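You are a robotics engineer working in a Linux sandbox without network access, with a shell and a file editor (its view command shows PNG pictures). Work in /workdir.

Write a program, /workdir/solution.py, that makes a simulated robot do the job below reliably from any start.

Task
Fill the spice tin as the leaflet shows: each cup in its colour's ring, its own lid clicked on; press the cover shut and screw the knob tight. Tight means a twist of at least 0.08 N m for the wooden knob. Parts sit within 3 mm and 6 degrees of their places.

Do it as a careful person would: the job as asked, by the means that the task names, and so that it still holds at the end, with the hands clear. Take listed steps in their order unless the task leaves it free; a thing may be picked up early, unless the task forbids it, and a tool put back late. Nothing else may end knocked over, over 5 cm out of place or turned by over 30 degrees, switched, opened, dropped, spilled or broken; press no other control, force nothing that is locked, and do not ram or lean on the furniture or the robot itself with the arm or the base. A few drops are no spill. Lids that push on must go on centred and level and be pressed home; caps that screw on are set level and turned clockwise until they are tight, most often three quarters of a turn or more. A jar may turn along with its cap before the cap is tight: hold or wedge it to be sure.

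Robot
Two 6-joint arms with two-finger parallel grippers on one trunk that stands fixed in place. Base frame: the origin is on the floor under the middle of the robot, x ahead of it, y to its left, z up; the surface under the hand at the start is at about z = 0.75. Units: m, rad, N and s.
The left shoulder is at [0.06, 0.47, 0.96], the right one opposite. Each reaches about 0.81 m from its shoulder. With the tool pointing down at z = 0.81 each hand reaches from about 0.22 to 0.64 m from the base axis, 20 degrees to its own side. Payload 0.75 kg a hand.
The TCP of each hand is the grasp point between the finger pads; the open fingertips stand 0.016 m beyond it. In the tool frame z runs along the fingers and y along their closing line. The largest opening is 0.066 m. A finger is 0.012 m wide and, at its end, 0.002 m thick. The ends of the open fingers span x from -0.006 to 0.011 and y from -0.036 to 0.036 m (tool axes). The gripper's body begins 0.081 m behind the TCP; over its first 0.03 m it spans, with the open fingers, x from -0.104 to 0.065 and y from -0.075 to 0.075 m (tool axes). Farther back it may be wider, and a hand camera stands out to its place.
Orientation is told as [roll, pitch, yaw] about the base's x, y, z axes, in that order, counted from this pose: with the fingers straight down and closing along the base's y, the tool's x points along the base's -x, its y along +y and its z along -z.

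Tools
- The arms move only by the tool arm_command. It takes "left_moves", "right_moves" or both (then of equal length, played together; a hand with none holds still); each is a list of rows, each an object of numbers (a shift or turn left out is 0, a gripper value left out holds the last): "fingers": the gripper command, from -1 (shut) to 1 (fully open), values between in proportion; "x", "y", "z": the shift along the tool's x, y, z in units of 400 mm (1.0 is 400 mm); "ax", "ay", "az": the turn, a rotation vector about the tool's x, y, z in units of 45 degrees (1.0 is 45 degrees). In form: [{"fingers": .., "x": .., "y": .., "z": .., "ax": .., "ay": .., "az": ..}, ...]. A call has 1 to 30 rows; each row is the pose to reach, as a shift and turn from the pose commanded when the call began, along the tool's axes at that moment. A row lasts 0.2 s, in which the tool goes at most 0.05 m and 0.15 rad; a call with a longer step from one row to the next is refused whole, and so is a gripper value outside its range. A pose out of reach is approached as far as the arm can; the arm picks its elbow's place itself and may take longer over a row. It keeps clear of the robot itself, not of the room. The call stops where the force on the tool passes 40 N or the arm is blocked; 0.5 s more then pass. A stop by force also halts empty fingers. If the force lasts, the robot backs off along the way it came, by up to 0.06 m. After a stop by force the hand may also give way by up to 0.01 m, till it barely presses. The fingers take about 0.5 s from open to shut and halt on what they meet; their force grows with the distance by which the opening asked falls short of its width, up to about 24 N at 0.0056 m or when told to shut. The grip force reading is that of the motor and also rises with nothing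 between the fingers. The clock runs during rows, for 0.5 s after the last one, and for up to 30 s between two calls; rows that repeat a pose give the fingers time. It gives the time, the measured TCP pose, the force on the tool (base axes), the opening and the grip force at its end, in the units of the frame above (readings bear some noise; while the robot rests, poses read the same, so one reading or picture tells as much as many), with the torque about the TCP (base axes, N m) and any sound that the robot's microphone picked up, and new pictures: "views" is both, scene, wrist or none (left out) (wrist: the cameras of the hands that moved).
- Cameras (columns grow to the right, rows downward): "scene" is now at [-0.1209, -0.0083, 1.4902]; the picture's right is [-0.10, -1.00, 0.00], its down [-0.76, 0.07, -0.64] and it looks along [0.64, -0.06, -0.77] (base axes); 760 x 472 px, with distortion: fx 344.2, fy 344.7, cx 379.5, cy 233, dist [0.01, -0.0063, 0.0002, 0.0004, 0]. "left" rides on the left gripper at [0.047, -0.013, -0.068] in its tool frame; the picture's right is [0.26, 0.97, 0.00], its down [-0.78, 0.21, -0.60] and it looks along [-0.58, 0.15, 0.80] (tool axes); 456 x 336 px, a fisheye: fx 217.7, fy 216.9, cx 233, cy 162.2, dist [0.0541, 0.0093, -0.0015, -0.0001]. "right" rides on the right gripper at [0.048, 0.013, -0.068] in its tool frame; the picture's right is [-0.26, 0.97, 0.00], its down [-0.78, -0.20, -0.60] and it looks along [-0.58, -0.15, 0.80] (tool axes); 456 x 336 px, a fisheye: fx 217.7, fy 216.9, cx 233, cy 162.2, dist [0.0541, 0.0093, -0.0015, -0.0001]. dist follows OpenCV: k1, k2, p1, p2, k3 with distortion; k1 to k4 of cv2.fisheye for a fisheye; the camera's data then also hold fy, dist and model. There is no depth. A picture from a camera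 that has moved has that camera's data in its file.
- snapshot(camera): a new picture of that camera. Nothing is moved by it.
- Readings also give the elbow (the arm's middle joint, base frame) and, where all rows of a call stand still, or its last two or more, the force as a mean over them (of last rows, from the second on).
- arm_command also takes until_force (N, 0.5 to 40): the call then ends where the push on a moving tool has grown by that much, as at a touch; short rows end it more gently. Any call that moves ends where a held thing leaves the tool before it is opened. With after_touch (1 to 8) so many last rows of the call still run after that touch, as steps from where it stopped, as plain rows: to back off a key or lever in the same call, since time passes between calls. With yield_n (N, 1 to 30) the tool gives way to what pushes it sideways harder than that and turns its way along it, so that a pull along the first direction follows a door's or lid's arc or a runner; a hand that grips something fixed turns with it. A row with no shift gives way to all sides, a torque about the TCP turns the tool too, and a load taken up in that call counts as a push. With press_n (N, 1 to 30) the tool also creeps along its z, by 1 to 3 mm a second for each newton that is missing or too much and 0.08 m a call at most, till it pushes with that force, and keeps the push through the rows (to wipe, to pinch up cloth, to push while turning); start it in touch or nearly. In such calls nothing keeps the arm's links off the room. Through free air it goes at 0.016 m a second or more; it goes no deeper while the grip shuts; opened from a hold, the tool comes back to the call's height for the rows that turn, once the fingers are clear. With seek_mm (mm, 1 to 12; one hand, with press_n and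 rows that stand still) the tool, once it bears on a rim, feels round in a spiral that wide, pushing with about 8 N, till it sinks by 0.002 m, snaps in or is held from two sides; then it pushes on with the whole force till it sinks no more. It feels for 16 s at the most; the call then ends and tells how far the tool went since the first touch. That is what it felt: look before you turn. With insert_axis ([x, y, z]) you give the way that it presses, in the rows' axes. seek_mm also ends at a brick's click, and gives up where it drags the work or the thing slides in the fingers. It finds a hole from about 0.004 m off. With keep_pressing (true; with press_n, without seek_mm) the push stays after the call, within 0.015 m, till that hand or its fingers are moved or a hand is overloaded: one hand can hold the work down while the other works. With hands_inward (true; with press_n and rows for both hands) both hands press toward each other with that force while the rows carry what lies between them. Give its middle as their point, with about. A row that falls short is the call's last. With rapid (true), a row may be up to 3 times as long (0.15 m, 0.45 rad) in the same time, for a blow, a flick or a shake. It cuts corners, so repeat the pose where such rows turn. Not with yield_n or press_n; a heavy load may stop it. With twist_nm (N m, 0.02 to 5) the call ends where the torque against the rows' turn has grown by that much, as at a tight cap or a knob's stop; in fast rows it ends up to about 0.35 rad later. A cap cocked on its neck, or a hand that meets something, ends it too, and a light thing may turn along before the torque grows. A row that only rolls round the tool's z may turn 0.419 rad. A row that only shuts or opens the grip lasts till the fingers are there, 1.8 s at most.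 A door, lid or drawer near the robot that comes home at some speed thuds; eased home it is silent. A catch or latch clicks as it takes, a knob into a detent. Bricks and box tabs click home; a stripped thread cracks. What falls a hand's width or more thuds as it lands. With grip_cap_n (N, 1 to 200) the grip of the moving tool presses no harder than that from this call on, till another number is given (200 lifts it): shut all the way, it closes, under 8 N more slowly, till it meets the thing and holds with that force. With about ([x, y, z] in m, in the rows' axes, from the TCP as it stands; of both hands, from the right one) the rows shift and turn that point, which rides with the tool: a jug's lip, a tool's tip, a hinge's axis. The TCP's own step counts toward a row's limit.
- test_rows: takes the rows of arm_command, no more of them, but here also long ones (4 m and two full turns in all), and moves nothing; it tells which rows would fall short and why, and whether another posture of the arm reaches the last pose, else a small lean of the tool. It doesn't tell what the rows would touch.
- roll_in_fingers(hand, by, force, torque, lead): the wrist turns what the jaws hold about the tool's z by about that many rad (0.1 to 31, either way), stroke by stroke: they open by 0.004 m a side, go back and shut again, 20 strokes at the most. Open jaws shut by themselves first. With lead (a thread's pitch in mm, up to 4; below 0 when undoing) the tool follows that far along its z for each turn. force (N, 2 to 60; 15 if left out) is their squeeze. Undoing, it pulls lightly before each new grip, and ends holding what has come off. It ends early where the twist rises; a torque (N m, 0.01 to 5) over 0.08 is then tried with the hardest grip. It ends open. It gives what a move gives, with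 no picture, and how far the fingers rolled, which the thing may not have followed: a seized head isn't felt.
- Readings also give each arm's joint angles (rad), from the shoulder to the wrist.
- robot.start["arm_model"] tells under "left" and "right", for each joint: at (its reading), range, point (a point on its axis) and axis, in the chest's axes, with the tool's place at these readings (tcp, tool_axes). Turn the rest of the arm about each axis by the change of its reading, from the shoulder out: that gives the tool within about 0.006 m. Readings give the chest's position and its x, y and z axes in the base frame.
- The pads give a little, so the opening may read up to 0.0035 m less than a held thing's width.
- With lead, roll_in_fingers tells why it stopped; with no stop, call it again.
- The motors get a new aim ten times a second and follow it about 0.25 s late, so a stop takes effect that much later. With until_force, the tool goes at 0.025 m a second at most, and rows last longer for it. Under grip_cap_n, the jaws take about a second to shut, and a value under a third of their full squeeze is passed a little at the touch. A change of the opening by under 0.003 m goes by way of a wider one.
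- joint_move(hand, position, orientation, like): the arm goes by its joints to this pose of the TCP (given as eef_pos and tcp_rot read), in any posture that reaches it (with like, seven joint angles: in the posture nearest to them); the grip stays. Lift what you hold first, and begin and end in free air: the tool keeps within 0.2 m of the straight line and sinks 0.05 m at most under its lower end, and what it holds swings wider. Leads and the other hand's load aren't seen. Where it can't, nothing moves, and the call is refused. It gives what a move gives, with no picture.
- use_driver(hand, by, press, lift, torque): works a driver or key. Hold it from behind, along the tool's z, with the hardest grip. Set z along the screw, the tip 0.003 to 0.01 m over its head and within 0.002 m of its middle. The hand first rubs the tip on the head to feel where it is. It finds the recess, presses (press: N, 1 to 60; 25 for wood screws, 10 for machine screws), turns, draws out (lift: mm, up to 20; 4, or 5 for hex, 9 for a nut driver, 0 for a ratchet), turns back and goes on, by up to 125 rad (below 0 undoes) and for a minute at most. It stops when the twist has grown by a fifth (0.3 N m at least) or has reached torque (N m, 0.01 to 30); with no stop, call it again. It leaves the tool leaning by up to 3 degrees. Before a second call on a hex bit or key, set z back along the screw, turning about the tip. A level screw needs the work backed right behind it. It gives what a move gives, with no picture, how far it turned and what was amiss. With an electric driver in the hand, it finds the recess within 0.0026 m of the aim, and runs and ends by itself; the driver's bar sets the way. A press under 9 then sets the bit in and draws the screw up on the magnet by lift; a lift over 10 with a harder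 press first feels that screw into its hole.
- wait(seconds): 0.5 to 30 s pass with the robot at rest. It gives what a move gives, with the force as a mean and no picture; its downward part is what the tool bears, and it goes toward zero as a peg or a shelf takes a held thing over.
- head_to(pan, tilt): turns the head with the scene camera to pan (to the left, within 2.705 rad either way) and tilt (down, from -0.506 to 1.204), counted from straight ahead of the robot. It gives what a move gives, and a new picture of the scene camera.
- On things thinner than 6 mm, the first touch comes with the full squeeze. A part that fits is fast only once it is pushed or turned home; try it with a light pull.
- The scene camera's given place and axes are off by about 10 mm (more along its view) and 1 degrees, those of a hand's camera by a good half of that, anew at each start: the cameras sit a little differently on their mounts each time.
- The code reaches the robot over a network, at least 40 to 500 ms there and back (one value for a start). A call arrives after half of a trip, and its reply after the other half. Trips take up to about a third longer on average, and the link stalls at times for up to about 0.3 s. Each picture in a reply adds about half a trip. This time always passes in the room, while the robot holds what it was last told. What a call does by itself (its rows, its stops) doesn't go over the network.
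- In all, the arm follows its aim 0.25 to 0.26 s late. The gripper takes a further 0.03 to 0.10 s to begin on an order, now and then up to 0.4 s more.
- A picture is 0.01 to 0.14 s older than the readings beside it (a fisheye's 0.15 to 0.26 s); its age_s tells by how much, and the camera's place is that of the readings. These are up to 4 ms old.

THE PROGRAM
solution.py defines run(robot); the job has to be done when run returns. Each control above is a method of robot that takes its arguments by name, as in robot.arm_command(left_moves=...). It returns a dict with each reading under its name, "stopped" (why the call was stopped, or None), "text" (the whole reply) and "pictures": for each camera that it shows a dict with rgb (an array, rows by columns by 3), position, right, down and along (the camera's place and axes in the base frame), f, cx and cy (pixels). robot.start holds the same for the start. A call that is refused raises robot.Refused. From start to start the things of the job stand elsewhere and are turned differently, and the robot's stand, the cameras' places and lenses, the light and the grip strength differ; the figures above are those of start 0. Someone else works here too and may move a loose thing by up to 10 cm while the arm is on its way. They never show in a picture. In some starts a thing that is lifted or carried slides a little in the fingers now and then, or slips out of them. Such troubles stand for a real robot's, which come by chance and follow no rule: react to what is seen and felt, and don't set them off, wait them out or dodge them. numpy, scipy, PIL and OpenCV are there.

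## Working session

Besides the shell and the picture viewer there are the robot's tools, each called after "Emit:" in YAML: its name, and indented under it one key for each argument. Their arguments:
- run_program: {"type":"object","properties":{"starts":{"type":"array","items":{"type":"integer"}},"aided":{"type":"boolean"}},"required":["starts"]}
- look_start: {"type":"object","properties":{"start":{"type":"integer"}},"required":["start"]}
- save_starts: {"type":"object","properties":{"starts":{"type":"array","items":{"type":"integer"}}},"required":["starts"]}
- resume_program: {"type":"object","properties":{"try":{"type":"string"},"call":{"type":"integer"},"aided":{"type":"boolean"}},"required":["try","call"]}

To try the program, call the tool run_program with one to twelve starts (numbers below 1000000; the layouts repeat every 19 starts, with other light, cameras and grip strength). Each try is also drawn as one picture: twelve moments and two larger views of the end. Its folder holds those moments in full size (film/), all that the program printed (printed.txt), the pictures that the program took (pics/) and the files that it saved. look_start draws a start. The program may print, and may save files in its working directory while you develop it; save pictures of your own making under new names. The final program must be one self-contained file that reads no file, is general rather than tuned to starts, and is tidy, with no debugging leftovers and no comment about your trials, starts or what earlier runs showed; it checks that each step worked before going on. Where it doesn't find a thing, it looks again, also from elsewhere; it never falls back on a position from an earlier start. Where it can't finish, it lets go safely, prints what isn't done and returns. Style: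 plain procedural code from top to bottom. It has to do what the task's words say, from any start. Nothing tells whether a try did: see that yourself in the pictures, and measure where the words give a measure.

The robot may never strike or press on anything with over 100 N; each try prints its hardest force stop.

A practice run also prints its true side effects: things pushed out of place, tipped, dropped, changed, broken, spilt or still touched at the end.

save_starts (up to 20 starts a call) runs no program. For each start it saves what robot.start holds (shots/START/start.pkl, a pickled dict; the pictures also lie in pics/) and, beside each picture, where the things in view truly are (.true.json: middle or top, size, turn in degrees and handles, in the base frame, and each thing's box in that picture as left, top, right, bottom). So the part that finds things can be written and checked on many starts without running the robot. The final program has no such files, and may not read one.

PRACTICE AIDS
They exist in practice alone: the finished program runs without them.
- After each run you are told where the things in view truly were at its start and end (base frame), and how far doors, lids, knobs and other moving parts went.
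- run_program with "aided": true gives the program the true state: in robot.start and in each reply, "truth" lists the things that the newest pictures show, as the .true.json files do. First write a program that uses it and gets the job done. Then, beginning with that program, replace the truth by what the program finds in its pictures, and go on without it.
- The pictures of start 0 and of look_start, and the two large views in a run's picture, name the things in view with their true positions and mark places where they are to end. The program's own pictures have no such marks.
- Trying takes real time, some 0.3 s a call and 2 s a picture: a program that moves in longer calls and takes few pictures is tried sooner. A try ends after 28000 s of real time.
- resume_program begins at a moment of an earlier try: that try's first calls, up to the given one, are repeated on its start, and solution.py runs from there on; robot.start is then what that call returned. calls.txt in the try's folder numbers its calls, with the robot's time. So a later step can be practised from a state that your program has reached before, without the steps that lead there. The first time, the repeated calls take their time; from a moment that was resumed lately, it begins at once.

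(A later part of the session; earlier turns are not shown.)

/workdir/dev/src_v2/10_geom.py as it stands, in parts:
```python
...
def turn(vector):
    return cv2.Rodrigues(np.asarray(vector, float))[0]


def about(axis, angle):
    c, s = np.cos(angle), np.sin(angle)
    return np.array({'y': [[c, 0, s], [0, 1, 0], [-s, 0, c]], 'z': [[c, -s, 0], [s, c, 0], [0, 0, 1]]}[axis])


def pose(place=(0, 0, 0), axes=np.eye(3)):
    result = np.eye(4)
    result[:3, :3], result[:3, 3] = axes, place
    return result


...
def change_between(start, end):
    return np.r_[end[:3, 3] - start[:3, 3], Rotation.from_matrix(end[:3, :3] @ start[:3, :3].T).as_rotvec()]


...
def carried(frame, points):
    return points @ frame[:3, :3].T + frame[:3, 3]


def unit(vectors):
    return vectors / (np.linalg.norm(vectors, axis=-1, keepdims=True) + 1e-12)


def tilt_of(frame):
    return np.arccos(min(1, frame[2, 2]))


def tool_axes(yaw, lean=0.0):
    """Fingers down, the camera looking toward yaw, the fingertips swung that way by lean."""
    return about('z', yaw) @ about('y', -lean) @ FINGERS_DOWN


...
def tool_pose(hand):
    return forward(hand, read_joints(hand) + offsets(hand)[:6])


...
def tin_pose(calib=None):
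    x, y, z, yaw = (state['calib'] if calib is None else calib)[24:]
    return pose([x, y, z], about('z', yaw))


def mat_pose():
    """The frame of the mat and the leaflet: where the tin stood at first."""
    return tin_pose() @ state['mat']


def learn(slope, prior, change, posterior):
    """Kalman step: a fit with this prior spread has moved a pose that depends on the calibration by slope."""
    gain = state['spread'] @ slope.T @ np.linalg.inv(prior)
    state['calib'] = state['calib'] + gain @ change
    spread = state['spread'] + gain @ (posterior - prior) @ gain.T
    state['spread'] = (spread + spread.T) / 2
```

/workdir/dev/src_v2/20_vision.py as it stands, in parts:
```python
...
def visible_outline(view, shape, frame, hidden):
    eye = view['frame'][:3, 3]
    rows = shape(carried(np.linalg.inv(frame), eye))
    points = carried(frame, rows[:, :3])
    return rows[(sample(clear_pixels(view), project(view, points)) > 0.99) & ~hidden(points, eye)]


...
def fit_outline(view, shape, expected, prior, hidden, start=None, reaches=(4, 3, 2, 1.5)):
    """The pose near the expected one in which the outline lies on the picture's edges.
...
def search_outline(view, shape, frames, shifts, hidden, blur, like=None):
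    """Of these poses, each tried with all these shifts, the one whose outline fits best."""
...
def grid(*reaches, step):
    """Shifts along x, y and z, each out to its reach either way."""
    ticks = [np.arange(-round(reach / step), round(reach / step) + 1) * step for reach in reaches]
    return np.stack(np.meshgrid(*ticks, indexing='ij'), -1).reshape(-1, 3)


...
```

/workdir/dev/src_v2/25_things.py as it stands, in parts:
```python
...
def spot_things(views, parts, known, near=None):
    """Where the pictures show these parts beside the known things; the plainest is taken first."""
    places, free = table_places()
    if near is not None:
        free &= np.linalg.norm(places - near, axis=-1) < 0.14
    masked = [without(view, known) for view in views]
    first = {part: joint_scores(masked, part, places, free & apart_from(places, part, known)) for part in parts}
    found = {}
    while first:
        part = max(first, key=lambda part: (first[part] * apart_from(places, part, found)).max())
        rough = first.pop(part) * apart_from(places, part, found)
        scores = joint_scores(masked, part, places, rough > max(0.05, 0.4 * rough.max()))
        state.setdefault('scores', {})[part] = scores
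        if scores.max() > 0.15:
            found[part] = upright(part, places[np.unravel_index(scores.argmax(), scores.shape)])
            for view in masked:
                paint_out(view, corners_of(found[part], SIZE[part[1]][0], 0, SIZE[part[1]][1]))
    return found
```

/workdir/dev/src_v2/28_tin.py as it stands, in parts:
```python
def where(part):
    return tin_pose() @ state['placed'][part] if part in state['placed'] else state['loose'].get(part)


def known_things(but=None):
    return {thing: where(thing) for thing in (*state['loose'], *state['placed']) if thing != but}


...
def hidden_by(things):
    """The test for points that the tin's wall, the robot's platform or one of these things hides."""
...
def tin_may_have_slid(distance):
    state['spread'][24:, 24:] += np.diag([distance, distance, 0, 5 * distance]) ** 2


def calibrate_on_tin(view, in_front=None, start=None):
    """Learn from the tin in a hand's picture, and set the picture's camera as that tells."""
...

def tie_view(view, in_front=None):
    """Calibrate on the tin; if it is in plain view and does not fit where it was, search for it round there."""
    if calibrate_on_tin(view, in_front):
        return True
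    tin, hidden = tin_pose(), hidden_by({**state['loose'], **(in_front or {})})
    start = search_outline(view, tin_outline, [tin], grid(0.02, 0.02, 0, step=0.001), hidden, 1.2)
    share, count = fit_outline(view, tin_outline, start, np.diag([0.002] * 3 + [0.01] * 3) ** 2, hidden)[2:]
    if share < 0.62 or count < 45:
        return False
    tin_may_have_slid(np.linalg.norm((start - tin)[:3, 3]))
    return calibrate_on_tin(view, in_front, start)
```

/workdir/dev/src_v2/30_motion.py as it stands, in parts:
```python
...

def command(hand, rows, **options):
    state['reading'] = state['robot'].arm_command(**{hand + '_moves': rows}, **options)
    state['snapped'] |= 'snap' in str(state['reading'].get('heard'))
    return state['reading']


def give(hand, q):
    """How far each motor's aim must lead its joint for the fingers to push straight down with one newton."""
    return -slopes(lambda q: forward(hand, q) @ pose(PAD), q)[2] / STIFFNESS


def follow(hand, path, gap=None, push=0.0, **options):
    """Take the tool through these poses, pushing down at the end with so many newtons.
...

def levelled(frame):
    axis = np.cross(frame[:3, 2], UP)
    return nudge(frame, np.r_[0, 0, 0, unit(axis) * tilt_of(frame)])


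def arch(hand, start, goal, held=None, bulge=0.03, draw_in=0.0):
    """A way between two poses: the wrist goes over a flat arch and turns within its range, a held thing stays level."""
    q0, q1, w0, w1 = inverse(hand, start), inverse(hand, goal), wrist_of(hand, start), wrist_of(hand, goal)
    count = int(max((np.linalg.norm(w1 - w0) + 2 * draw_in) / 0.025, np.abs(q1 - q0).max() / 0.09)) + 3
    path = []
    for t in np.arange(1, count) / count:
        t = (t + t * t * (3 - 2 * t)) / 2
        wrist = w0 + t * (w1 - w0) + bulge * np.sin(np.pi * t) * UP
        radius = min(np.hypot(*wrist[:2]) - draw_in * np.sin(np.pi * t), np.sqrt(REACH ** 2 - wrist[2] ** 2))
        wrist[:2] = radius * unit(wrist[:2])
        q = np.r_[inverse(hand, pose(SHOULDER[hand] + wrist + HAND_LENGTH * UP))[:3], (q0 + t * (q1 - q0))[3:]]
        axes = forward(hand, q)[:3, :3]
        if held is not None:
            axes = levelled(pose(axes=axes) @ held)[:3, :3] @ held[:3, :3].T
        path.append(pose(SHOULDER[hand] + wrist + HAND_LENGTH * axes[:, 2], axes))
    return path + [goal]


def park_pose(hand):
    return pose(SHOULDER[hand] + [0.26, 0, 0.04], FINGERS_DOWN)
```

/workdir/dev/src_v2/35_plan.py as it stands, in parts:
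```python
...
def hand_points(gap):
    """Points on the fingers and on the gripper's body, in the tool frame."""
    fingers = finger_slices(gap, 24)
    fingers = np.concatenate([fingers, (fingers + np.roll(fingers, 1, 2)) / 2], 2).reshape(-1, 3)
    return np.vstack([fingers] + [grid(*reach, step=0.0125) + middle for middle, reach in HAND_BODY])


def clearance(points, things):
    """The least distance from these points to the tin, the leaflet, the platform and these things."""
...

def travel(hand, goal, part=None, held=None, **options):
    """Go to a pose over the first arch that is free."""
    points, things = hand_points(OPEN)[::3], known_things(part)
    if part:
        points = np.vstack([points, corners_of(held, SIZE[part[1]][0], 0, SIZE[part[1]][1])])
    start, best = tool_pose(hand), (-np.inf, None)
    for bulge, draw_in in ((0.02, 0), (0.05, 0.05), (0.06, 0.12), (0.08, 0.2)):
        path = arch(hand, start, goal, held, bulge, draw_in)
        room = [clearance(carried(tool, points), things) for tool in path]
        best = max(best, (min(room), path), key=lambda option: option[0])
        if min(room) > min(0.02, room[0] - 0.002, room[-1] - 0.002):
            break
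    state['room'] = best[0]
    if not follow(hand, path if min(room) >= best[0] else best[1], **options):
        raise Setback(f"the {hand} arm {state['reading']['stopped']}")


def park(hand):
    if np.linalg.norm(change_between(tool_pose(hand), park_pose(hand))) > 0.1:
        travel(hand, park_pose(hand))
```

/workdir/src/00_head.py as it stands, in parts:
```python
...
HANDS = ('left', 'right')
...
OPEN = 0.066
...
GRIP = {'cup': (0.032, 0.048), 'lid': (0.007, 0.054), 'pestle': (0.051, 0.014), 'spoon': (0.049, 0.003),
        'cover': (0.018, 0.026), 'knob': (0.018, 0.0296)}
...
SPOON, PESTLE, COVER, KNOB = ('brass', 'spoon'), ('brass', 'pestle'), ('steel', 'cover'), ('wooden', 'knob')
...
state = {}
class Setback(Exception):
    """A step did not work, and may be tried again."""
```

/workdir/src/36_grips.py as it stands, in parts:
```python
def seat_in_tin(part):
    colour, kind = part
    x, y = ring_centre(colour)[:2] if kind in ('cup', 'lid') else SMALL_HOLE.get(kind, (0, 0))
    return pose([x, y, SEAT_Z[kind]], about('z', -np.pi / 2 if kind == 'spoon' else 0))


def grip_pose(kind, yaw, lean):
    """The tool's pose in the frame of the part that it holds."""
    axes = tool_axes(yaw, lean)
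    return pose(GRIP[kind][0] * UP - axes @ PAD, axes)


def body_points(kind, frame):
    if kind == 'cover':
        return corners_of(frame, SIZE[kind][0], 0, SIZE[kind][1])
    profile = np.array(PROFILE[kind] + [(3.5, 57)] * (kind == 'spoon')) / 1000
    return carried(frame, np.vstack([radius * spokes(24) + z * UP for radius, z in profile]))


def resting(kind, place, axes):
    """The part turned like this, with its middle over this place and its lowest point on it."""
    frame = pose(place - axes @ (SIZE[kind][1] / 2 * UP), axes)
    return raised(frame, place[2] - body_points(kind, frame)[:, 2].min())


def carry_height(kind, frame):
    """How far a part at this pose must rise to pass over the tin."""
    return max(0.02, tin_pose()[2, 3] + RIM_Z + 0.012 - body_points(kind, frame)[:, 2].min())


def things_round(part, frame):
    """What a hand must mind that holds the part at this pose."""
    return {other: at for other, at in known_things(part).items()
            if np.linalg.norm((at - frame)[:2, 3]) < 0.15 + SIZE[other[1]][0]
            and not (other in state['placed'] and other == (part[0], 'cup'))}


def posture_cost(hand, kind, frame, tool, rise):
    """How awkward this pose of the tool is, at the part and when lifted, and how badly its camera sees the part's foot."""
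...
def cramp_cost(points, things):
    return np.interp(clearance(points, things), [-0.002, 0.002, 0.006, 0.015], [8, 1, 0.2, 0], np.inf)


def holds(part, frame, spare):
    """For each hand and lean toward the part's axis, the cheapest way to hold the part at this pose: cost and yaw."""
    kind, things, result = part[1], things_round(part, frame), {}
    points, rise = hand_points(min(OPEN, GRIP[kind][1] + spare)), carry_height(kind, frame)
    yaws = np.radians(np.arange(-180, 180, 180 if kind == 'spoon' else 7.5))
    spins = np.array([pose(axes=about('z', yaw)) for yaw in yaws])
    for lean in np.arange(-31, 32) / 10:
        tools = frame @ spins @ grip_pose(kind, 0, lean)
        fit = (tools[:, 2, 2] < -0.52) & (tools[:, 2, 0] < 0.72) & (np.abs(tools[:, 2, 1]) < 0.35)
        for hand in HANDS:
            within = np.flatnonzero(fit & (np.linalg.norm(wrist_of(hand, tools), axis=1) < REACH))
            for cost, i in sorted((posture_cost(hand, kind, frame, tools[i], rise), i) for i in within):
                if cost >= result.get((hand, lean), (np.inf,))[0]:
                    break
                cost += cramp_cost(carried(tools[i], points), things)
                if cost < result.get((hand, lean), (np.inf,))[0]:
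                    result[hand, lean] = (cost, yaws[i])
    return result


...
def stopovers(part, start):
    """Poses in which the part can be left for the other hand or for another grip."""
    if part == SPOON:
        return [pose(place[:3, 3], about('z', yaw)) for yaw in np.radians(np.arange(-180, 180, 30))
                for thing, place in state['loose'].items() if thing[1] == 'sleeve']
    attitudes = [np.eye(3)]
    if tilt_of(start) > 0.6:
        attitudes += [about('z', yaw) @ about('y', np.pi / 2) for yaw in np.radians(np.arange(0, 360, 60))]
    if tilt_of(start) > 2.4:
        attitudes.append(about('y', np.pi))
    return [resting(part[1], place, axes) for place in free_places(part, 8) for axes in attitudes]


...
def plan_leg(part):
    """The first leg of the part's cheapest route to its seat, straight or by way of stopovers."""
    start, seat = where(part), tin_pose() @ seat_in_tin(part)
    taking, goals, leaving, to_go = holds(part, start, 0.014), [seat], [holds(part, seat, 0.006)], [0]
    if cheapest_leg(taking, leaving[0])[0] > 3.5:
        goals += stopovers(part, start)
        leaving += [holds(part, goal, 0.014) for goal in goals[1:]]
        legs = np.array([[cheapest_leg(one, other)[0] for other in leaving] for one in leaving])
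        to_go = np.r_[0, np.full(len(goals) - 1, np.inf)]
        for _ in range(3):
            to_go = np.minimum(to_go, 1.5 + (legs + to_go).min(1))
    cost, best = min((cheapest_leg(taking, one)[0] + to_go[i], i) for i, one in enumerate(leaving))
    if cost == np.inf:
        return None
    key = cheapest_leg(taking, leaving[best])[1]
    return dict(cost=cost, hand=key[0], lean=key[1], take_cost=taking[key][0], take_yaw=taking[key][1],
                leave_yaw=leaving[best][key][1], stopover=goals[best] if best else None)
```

```bash
cd /workdir && python - <<'EOF'
p='src/36_grips.py'; s=open(p).read()
old=s[s.index("    if part == SPOON:\n"):s.index("    return [resting(part[1], place, axes)")]
new='''    attitudes = [about('z', yaw) for yaw in np.radians(np.arange(0, 180, 30 if part == SPOON else 180))]
    if tilt_of(start) > 0.6:
        attitudes += [about('z', yaw) @ about('y', np.pi / 2) for yaw in np.radians(np.arange(0, 360, 60))]
    if tilt_of(start) > 2.4:
        attitudes.append(about('y', np.pi))
'''
s=s.replace(old,new)
s=s.replace('''def grip_pose(''','''def seat_of(part):
    """Where the part belongs now; a lid goes on its cup as that stands."""
    seat = seat_in_tin(part)
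    if part[1] == 'lid':
        seat[:2, 3] = state['placed'][part[0], 'cup'][:2, 3]
    return tin_pose() @ seat


def grip_pose(''')
s=s.replace("start, seat = where(part), tin_pose() @ seat_in_tin(part)","start, seat = where(part), seat_of(part)")
s=s.replace('''def holds(part''','''def hold_cost(hand, part, frame, tool, spare):
    points = carried(tool, hand_points(min(OPEN, GRIP[part[1]][1] + spare)))
    return posture_cost(hand, part[1], frame, tool, carry_height(part[1], frame)) + cramp_cost(points, things_round(part, frame))


def holds(part''')
open(p,'w').write(s)

p='src/30_motion.py'; s=open(p).read()
old=s[s.index("def command("):s.index("def give(")]
new='''def command(hand, rows, **options):
    reading = state['reading'] = state['robot'].arm_command(**{hand + '_moves': rows}, **options)
    state['snapped'] |= 'snap' in str(reading.get('heard'))
    part = state['holding'].get(hand)
    if part and reading[hand + '_finger_gap'] < 0.5 * GRIP[part[1]][1]:
        del state['holding'][hand]
        raise Setback('it slipped out of the fingers')
    return reading


'''
s=s.replace(old,new)
old=s[s.index("def levelled("):s.index("def arch(")]
s=s.replace(old,'')
open(p,'w').write(s)

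p='src/10_geom.py'; s=open(p).read()
s=s.replace('''def tool_axes(''','''def aligned(frame, goal):
    """The pose at the goal's place and along its axis that is turned least from this frame."""
    axis = np.cross(frame[:3, 2], goal[:3, 2])
    return pose(goal[:3, 3], turn(unit(axis) * np.arctan2(np.linalg.norm(axis), frame[:3, 2] @ goal[:3, 2])) @ frame[:3, :3])


def levelled(frame):
    return aligned(frame, pose(frame[:3, 3]))


def tool_axes(''')
s=s.replace("return np.arccos(min(1, frame[2, 2]))","return np.arccos(np.clip(frame[2, 2], -1, 1))")
s=s.replace('''def learn(''','''def move_tin(new):
    """Take note that the tin now stands here, on a mat that has stayed."""
    mat = mat_pose()
    state['calib'] = np.r_[state['calib'][:24], new[:3, 3], np.arctan2(new[1, 0], new[0, 0])]
    state['mat'] = np.linalg.inv(tin_pose()) @ mat


def learn(''')
open(p,'w').write(s)

p='src/35_plan.py'; s=open(p).read()
old=s[s.index("def travel("):s.index("def park(")]
new='''def travel(hand, goal, **options):
    """Go to a pose over the first arch that is free."""
    part, start, best = state['holding'].get(hand), tool_pose(hand), (-np.inf, None)
    points, things, level = hand_points(OPEN)[::3], known_things(part), None
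    if part:
        points = np.vstack([points, body_points(part[1], state['held'])])
        level = state['held'] if max(tilt_of(tool @ state['held']) for tool in (start, goal)) < 0.5 else None
    for bulge, draw_in in ((0.02, 0), (0.05, 0.05), (0.06, 0.12), (0.08, 0.2)):
        path = arch(hand, start, goal, level, bulge, draw_in)
        room = [clearance(carried(tool, points), things) for tool in path]
        best = max(best, (min(room), path), key=lambda option: option[0])
        if min(room) > min(0.02, room[0] - 0.002, room[-1] - 0.002):
            break
    state['room'] = best[0]
    if not follow(hand, best[1], **options):
        raise Setback(f"the {hand} arm {state['reading']['stopped']}")


'''
s=s.replace(old,new)
s=s.replace('''def park(hand):
    if np.linalg.norm(change_between(tool_pose(hand), park_pose(hand))) > 0.1:
        travel(hand, park_pose(hand))''','''def park(hand):
    if np.linalg.norm(change_between(tool_pose(hand), park_pose(hand))) > 0.1:
        travel(hand, park_pose(hand))


def other(hand):
    return HANDS[1 - HANDS.index(hand)]''')
open(p,'w').write(s)

p='src/28_tin.py'; s=open(p).read()
old=s[s.index("def tie_view("):]
new='''def tie_view(view, in_front=None):
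    """Calibrate on the tin; if it does not fit where it was, search for it round there."""
    if calibrate_on_tin(view, in_front):
        return True
    hidden = hidden_by({**state['loose'], **(in_front or {})})
    if len(visible_outline(view, tin_outline, tin_pose(), hidden)) < 70:
        return False
    for reach, step, blur in ((0.02, 0.001, 1.2), (0.12, 0.003, 2.0)):
        start = search_outline(view, tin_outline, [tin_pose()], grid(reach, reach, 0, step=step), nothing_hidden, blur)
        before = dict(state)
        move_tin(start)
        seen, _, share, count = fit_outline(view, tin_outline, start, np.diag([0.003, 0.003, 0.001, 0.005, 0.005, 0.05]) ** 2, hidden)
        if share > 0.62 and count > 45:
            move_tin(pose([*seen[:2, 3], start[2, 3]], seen[:3, :3]))
            tin_may_have_slid(0.003)
            return calibrate_on_tin(view, in_front)
        state.update(before)
    return False
'''
s=s.replace(old,new); open(p,'w').write(s)

p='src/25_things.py'; s=open(p).read()
s=s.replace("        if scores.max() > 0.15:","        if scores.max() > (0.27 if part == KNOB else 0.15):")
open(p,'w').write(s)
EOF
grep -n "other" src/*.py | grep -v "def other" | cut -c1-150
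```

```text
src/25_things.py:71:def apart_from(places, part, others):
src/25_things.py:72:    """Which places leave this part clear of the tin and of the others, given as {part: pose}."""
src/25_things.py:74:    for other, frame in others.items():
src/25_things.py:75:        if other != part:
src/25_things.py:77:                     > SIZE[part[1]][0] + SIZE[other[1]][0] - 0.012)
src/36_grips.py:43:    return {other: at for other, at in known_things(part).items()
src/36_grips.py:44:            if np.linalg.norm((at - frame)[:2, 3]) < 0.15 + SIZE[other[1]][0]
src/36_grips.py:45:            and not (other in state['placed'] and other == (part[0], 'cup'))}
src/36_grips.py:101:                  + [np.hypot(*(places - at[:3, 3])[:, :2].T) - SIZE[other[1]][0]
src/36_grips.py:102:                     for other, at in known_things(part).items()], axis=0) - radius
src/36_grips.py:106:        if room[i] > 0.015 and len(chosen) < count and all(np.linalg.norm(places[i] - other) > 0.055 for other in chosen):
src/36_grips.py:112:    """Poses in which the part can be left for the other hand or for another grip."""
src/36_grips.py:132:        legs = np.array([[cheapest_leg(one, other)[0] for other in leaving] for one in leaving])
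src/50_handle.py:31:    hidden = hidden_by({other: at for other, at in known_things(part).items() if other[0] != part[0]})
```

```bash
cd /workdir && for r in 026 027; do echo "## $r"; grep -v "in hand\|  tin " runs/${r}_start1/say.txt | cut -c1-230 | tail -22; done; grep -v "in hand\|  tin " runs/025_start1/say.txt | cut -c1-200 | tail -24
```

```text
## 026
[260 405]   gripped tool [349.9 -12.2 864.5] F [3.55, 5.69, -0.28] T [0.1, -0.02, 0.08] gap 28.4 grip 32.6 [96.0, [0.349, -0.011, 0.856], -179.0, [0.349, -0.011, 0.833]]
[263 407]   => turn tool [350.1 -13.2 864.1] F [2.92, 4.18, 0.05] T [-0.07, -0.02, 0.12] gap 28.4 grip 33.0 -1.697414073541981 [51.0, [0.349, -0.011, 0.856], -179.0, [0.349, -0.011, 0.833]]
[264 409]   => turn tool [349.8 -13.4 864. ] F [4.55, 7.11, -0.23] T [-0.12, -0.06, 0.1] gap 28.2 grip 32.7 -0.9003896465738097 
[267 411]   => turn tool [348.9 -13.3 864. ] F [-0.99, -1.39, -0.06] T [0.04, -0.2, 0.15] gap 28.2 grip 32.4 -0.09912528551555043 [-40.0, [0.35, -0.011, 0.856], -180.0, [0.35, -0.011, 0.833]]
[268 413]   => turn tool [348.8 -13.3 863.9] F [1.71, 2.65, 0.14] T [-0.18, 0.03, 0.1] gap 28.2 grip 33.0 0.7081177320519279 
[271 415]   => turn tool [348.7 -13.1 863.8] F [1.75, 2.09, 0.15] T [-0.01, -0.03, 0.08] gap 27.9 grip 32.9 1.5053947181575718 [-132.0, [0.35, -0.012, 0.856], -180.0, [0.35, -0.012, 0.833]]
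[272 416]   => turn tool [348.8 -13.  863.8] F [2.31, 3.71, 0.2] T [-0.03, 0.0, 0.08] gap 27.9 grip 32.7 1.603071323661947 
[275 417]   => turn tool [349.  -12.8 863.7] F [6.25, 10.0, -0.11] T [-0.31, 0.12, 0.1] gap 28.4 grip 32.7 1.7052871903927966 [-143.0, [0.35, -0.012, 0.856], -180.0, [0.35, -0.012, 0.833]]
[276 419]   => turn tool [349.  -12.8 863.7] F [3.46, 4.41, -0.14] T [-0.3, 0.16, 0.08] gap 28.4 grip 32.9 1.8039641499291674 
[279 420]   => turn tool [348.9 -13.1 863.8] F [1.64, 3.41, -0.19] T [-0.11, 0.02, 0.1] gap 28.4 grip 32.8 1.9053546891445812 [-154.0, [0.35, -0.013, 0.856], 180.0, [0.35, -0.013, 0.833]]
[280 422]   => turn tool [349.  -13.  863.7] F [2.47, 3.9, -0.03] T [-0.1, 0.05, 0.09] gap 28.4 grip 32.9 2.002963483606318 
[283 423]   => turn tool [349.  -13.3 863.7] F [0.78, 0.47, -0.37] T [0.31, -0.17, 0.08] gap 28.4 grip 33.0 2.1109582027138214 [-166.0, [0.35, -0.013, 0.856], 180.0, [0.35, -0.013, 0.833]]
[284 424]   => turn tool [349.  -13.4 863.6] F [4.78, 6.6, -0.29] T [-0.1, 0.07, 0.1] gap 28.4 grip 33.6 2.204952789403332 
[287 426]   => turn tool [349.1 -13.4 863.7] F [5.06, 6.6, 0.33] T [-0.21, 0.19, 0.1] gap 28.4 grip 32.6 2.3042605661539906 [-177.0, [0.35, -0.013, 0.856], 180.0, [0.35, -0.013, 0.833]]
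[288 427]   => turn tool [349.2 -13.3 863.7] F [4.54, 6.66, -0.07] T [-0.19, 0.19, 0.11] gap 28.4 grip 33.2 2.4041583043159442 
[291 428]   => turn tool [349.4 -13.3 863.6] F [4.76, 6.54, -0.12] T [-0.17, 0.17, 0.09] gap 28.4 grip 32.8 2.5039500759104336 [172.0, [0.35, -0.013, 0.856], 180.0, [0.35, -0.013, 0.833]]
[292 430]   => turn tool [349.1 -13.9 863.8] F [1.7, 2.6, -0.64] T [0.16, -0.14, 0.17] gap 28.4 grip 32.9 2.6093565604008386 
[295 431]   => turn tool [349.2 -13.8 863.7] F [3.59, 4.8, 0.18] T [-0.12, 0.18, 0.2] gap 28.4 grip 33.0 2.7045003735276456 [161.0, [0.35, -0.014, 0.856], 179.0, [0.35, -0.014, 0.833]]
[296 432]   => turn tool [349.3 -13.8 863.7] F [4.64, 6.47, 0.24] T [-0.14, 0.15, 0.19] gap 28.4 grip 33.2 2.801986951338328 
[299 434]   => turn tool [349.5 -13.7 863.6] F [3.7, 4.97, -0.28] T [-0.09, 0.11, 0.32] gap 28.4 grip 33.1 2.904073270550982 [151.0, [0.35, -0.013, 0.856], 179.0, [0.35, -0.013, 0.833]]
[300 435]   => turn tool [348.4 -14.7 864. ] F [-1.38, -2.55, -0.68] T [-0.11, -0.08, 0.1] gap 28.4 grip 33.3 3.004421276780928 
[303 436] open tool [348.4 -14.5 864.3] F [-1.23, -2.34, -2.96] T [-0.05, -0.01, 0.1] gap 42.2 grip 0.1 [148.0, [0.348, -0.015, 0.856], 177.0, [0.348, -0.015, 0.833]]
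## 027
[252 398]   locate ('wooden', 'knob') True 0.77 72 moved [0.5 1.  0.1] tilt [-10.1  -2.2] vs truth [ 0.9 -0.9  1.6] 0
[252 398] FREE seat [0.5 1.  3.1] tilt [-10.1  -2.3] truth [-1.  -1.   2.5] 0 96.0
[255 401]   gripped tool [349.6 -12.  869.8] F [-2.37, -3.8, 2.5] T [0.0, 0.01, 0.03] gap 28.2 grip 32.3 [96.0, [0.349, -0.011, 0.856], -179.0, [0.349, -0.011, 0.833]]
[257 403]    ! arm_command stopped in row 19 (right hand): the torque grew by the amount asked; the commanded pose is now the measured one stopped in row 19 (right hand): the torque grew by the amount asked; the commanded pose is 
[258 408]   => turn False tool [349.2 -10.3 868.5] F [-1.4, -2.8, 0.6] T [0.03, -0.19, -0.26] gap 28.4 grip 32.9 2.939132672809563 [153.0, [0.35, -0.01, 0.856], -180.0, [0.35, -0.01, 0.833]]
[260 410] open tool [349.  -10.2 868.6] F [-1.21, -1.51, -0.29] T [-0.01, -0.1, -0.07] gap 42.2 grip 0.1 [153.0, [0.35, -0.01, 0.856], -180.0, [0.35, -0.01, 0.833]]
[263 413]   gripped tool [349.3 -10.6 868.1] F [-0.69, -0.54, 0.11] T [0.02, -0.11, 0.01] gap 28.4 grip 32.8 [153.0, [0.35, -0.01, 0.856], -180.0, [0.35, -0.01, 0.833]]
[266 415]   => turn tool [349.3 -11.1 867.2] F [-0.91, -2.19, 17.01] T [0.18, -0.01, 0.41] gap 28.4 grip 32.6 0.6127981856252618 [152.0, [0.35, -0.01, 0.856], -180.0, [0.35, -0.01, 0.833]]
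[267 417]   => turn tool [349.1 -11.  865.8] F [2.53, 3.08, 17.99] T [-0.07, 0.09, 0.41] gap 28.4 grip 33.5 0.712821529204363 
[269 418]   => turn tool [348.7 -11.3 864.2] F [1.21, 1.73, 16.1] T [0.14, -0.05, 0.32] gap 28.4 grip 33.5 0.8186443352127051 [152.0, [0.35, -0.01, 0.856], -180.0, [0.35, -0.01, 0.833]]
[270 419]   => turn tool [348.2 -11.3 863.3] F [0.08, 0.81, 14.33] T [-0.07, 0.06, 0.24] gap 28.4 grip 32.8 0.9182320207237314 
[272 421]   => turn tool [347.7 -11.4 861. ] F [2.33, 2.44, 14.43] T [-0.09, 0.11, 0.66] gap 26.4 grip 33.0 1.0081750150744013 [151.0, [0.349, -0.01, 0.856], 180.0, [0.349, -0.01, 0.833]]
[273 422]   => turn tool [347.2 -11.3 860.3] F [0.99, 1.02, 13.28] T [-0.12, 0.0, 0.68] gap 26.4 grip 32.5 1.10478304065622 
[275 423]   => turn tool [347.  -11.2 859.5] F [0.41, -0.37, 12.69] T [0.02, -0.09, 0.57] gap 26.4 grip 32.7 1.2071968063635705 [151.0, [0.349, -0.01, 0.856], 179.0, [0.349, -0.01, 0.833]]
[276 424]   => turn tool [346.6 -11.  858.8] F [2.95, 3.84, 12.88] T [-0.06, 0.08, 0.48] gap 26.0 grip 33.3 1.3111391265299104 
[278 426]   => turn tool [346.3 -10.8 858.2] F [2.45, 3.78, 11.52] T [-0.05, 0.11, 0.61] gap 25.7 grip 33.2 1.411361762863951 [150.0, [0.349, -0.01, 0.856], 178.0, [0.349, -0.01, 0.833]]
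[279 427]   => turn tool [345.7 -10.8 857.8] F [0.11, 0.6, 10.31] T [0.16, -0.2, 0.63] gap 25.7 grip 32.8 1.5011508199640633 
[281 428]   => turn tool [345.5 -10.9 857.1] F [-0.05, 0.04, 10.59] T [0.18, -0.04, 0.52] gap 25.5 grip 32.9 1.61243164562362 [149.0, [0.349, -0.011, 0.856], 177.0, [0.349, -0.011, 0.833]]
[282 430]   => turn tool [345.6 -10.6 856.7] F [2.25, 3.41, 10.49] T [0.43, -0.32, 0.47] gap 25.5 grip 32.9 1.7128449010603324 
[284 431] open tool [342.8 -15.3 846.3] F [-0.3, -0.74, 6.69] T [0.17, -0.12, 0.13] gap 41.6 grip 0.1 [149.0, [0.349, -0.011, 0.856], 177.0, [0.349, -0.011, 0.833]]
[216 311] FREE seat [0.3 1.  5.5] tilt [-9.6 -1.9] truth [-2.  -2.   5.5] 0 -104.0
[221 317]   gripped tool [348.  -12.8 875. ] F [4.51, 6.54, -1.07] T [0.15, -0.04, 0.02] gap 28.8 grip 10.0
[222 322]   => turn True tool [347.9 -13.3 874.3] F [0.3, 0.3, 4.8] T [0.01, 0.15, 0.09] gap 28.8 grip 10.2 0.10741249137112069
[223 327]   => turn True tool [348.1 -13.7 872.4] F [0.8, 2.8, 6.9] T [-0.12, 0.09, 0.08] gap 28.8 grip 9.8 2.705735587562647
[228 339]   locate ('wooden', 'knob') True 0.78 72 moved [ 0.1  0.6 -0.1] tilt [-8.7 -2.4] vs truth [ 1.4 -0.3  1. ] 0
[228 339] FREE seat [0.1 0.6 4.6] tilt [-8.7 -2.4] truth [-2.  -2.   4.5] 0 -38.0
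[233 346]   gripped tool [350.  -12.8 876.1] F [-1.61, -1.52, -1.08] T [0.12, -0.1, -0.05] gap 28.6 grip 9.5
[234 354]   => turn True tool [347.1 -14.4 874.2] F [-4.8, -6.6, 3.2] T [0.03, -0.03, 0.12] gap 28.8 grip 10.6 0.10205917338535933
[235 358]   => turn True tool [348.7 -11.  873.8] F [-0.4, 0.6, 1.9] T [0.17, -0.12, 0.12] gap 28.8 grip 9.4 2.6989268325510034
[240 371]   locate ('wooden', 'knob') True 0.80 74 moved [0.3 0.8 0.2] tilt [-9.1  0.1] vs truth [ 0.6 -0.   1.5] 0
[240 371] FREE seat [0.3 0.8 4. ] tilt [-9.1  0. ] truth [-1.  -2.   3.5] 0 29.0
[245 377]   gripped tool [350.6 -12.2 874.1] F [2.8, 4.09, -0.12] T [0.12, -0.16, 0.12] gap 28.8 grip 9.9
[246 381]   => turn True tool [347.9 -13.9 872.6] F [-6.2, -9.9, 2.5] T [0.1, -0.04, 0.15] gap 28.8 grip 9.9 0.10538964769132468
[247 386]   => turn True tool [348.9 -11.  872. ] F [2.5, 4.3, 4.2] T [-0.09, 0.06, 0.1] gap 28.8 grip 9.6 2.7024468674806488
[252 398]   locate ('wooden', 'knob') True 0.77 72 moved [ 0.5  1.  -0.1] tilt [-11.4  -2.4] vs truth [ 0.9 -0.9  1.6] 0
[252 398] FREE seat [0.5 1.  3.1] tilt [-11.3  -2.4] truth [-1.  -1.   2.5] 0 96.0
[257 404]   gripped tool [350.2 -11.8 874.8] F [1.16, 1.53, -1.65] T [0.08, -0.14, 0.0] gap 28.8 grip 10.0
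[258 411]   => turn True tool [348.6 -12.7 872.5] F [0.1, 0.7, 8.3] T [-0.19, 0.13, 0.07] gap 28.8 grip 10.3 0.10547670641011085
[259 416]   => turn True tool [349.2 -10.6 871.7] F [2.3, 1.1, 6.1] T [-0.08, 0.08, 0.18] gap 28.8 grip 10.2 2.7053395502216935
[264 428]   locate ('wooden', 'knob') True 0.80 74 moved [ 0.5  1.2 -0. ] tilt [-9.2 -2.8] vs truth [-0.2 -1.6  0.8] 0
[264 428] FREE seat [0.5 1.2 2.3] tilt [-9.2 -2.8] truth [0.  0.  2.5] 0 166.0
[269 434]   gripped tool [352.2  -9.5 876.1] F [-2.23, -4.43, -1.02] T [-0.03, 0.05, 0.1] gap 28.8 grip 9.8
[270 434]    ! arm_command stopped in row 14 (right hand): the held thing left the tool; the commanded pose is now the measured one stopped in row 14 (right hand): the held thing left the tool; the co
[270 439]   => turn False tool [358.2 -15.9 874.4] F [-2.9, -3.1, -0.3] T [0.05, -0.09, -0.07] gap 0.0 grip 18.6 -1.0555529010404643
```

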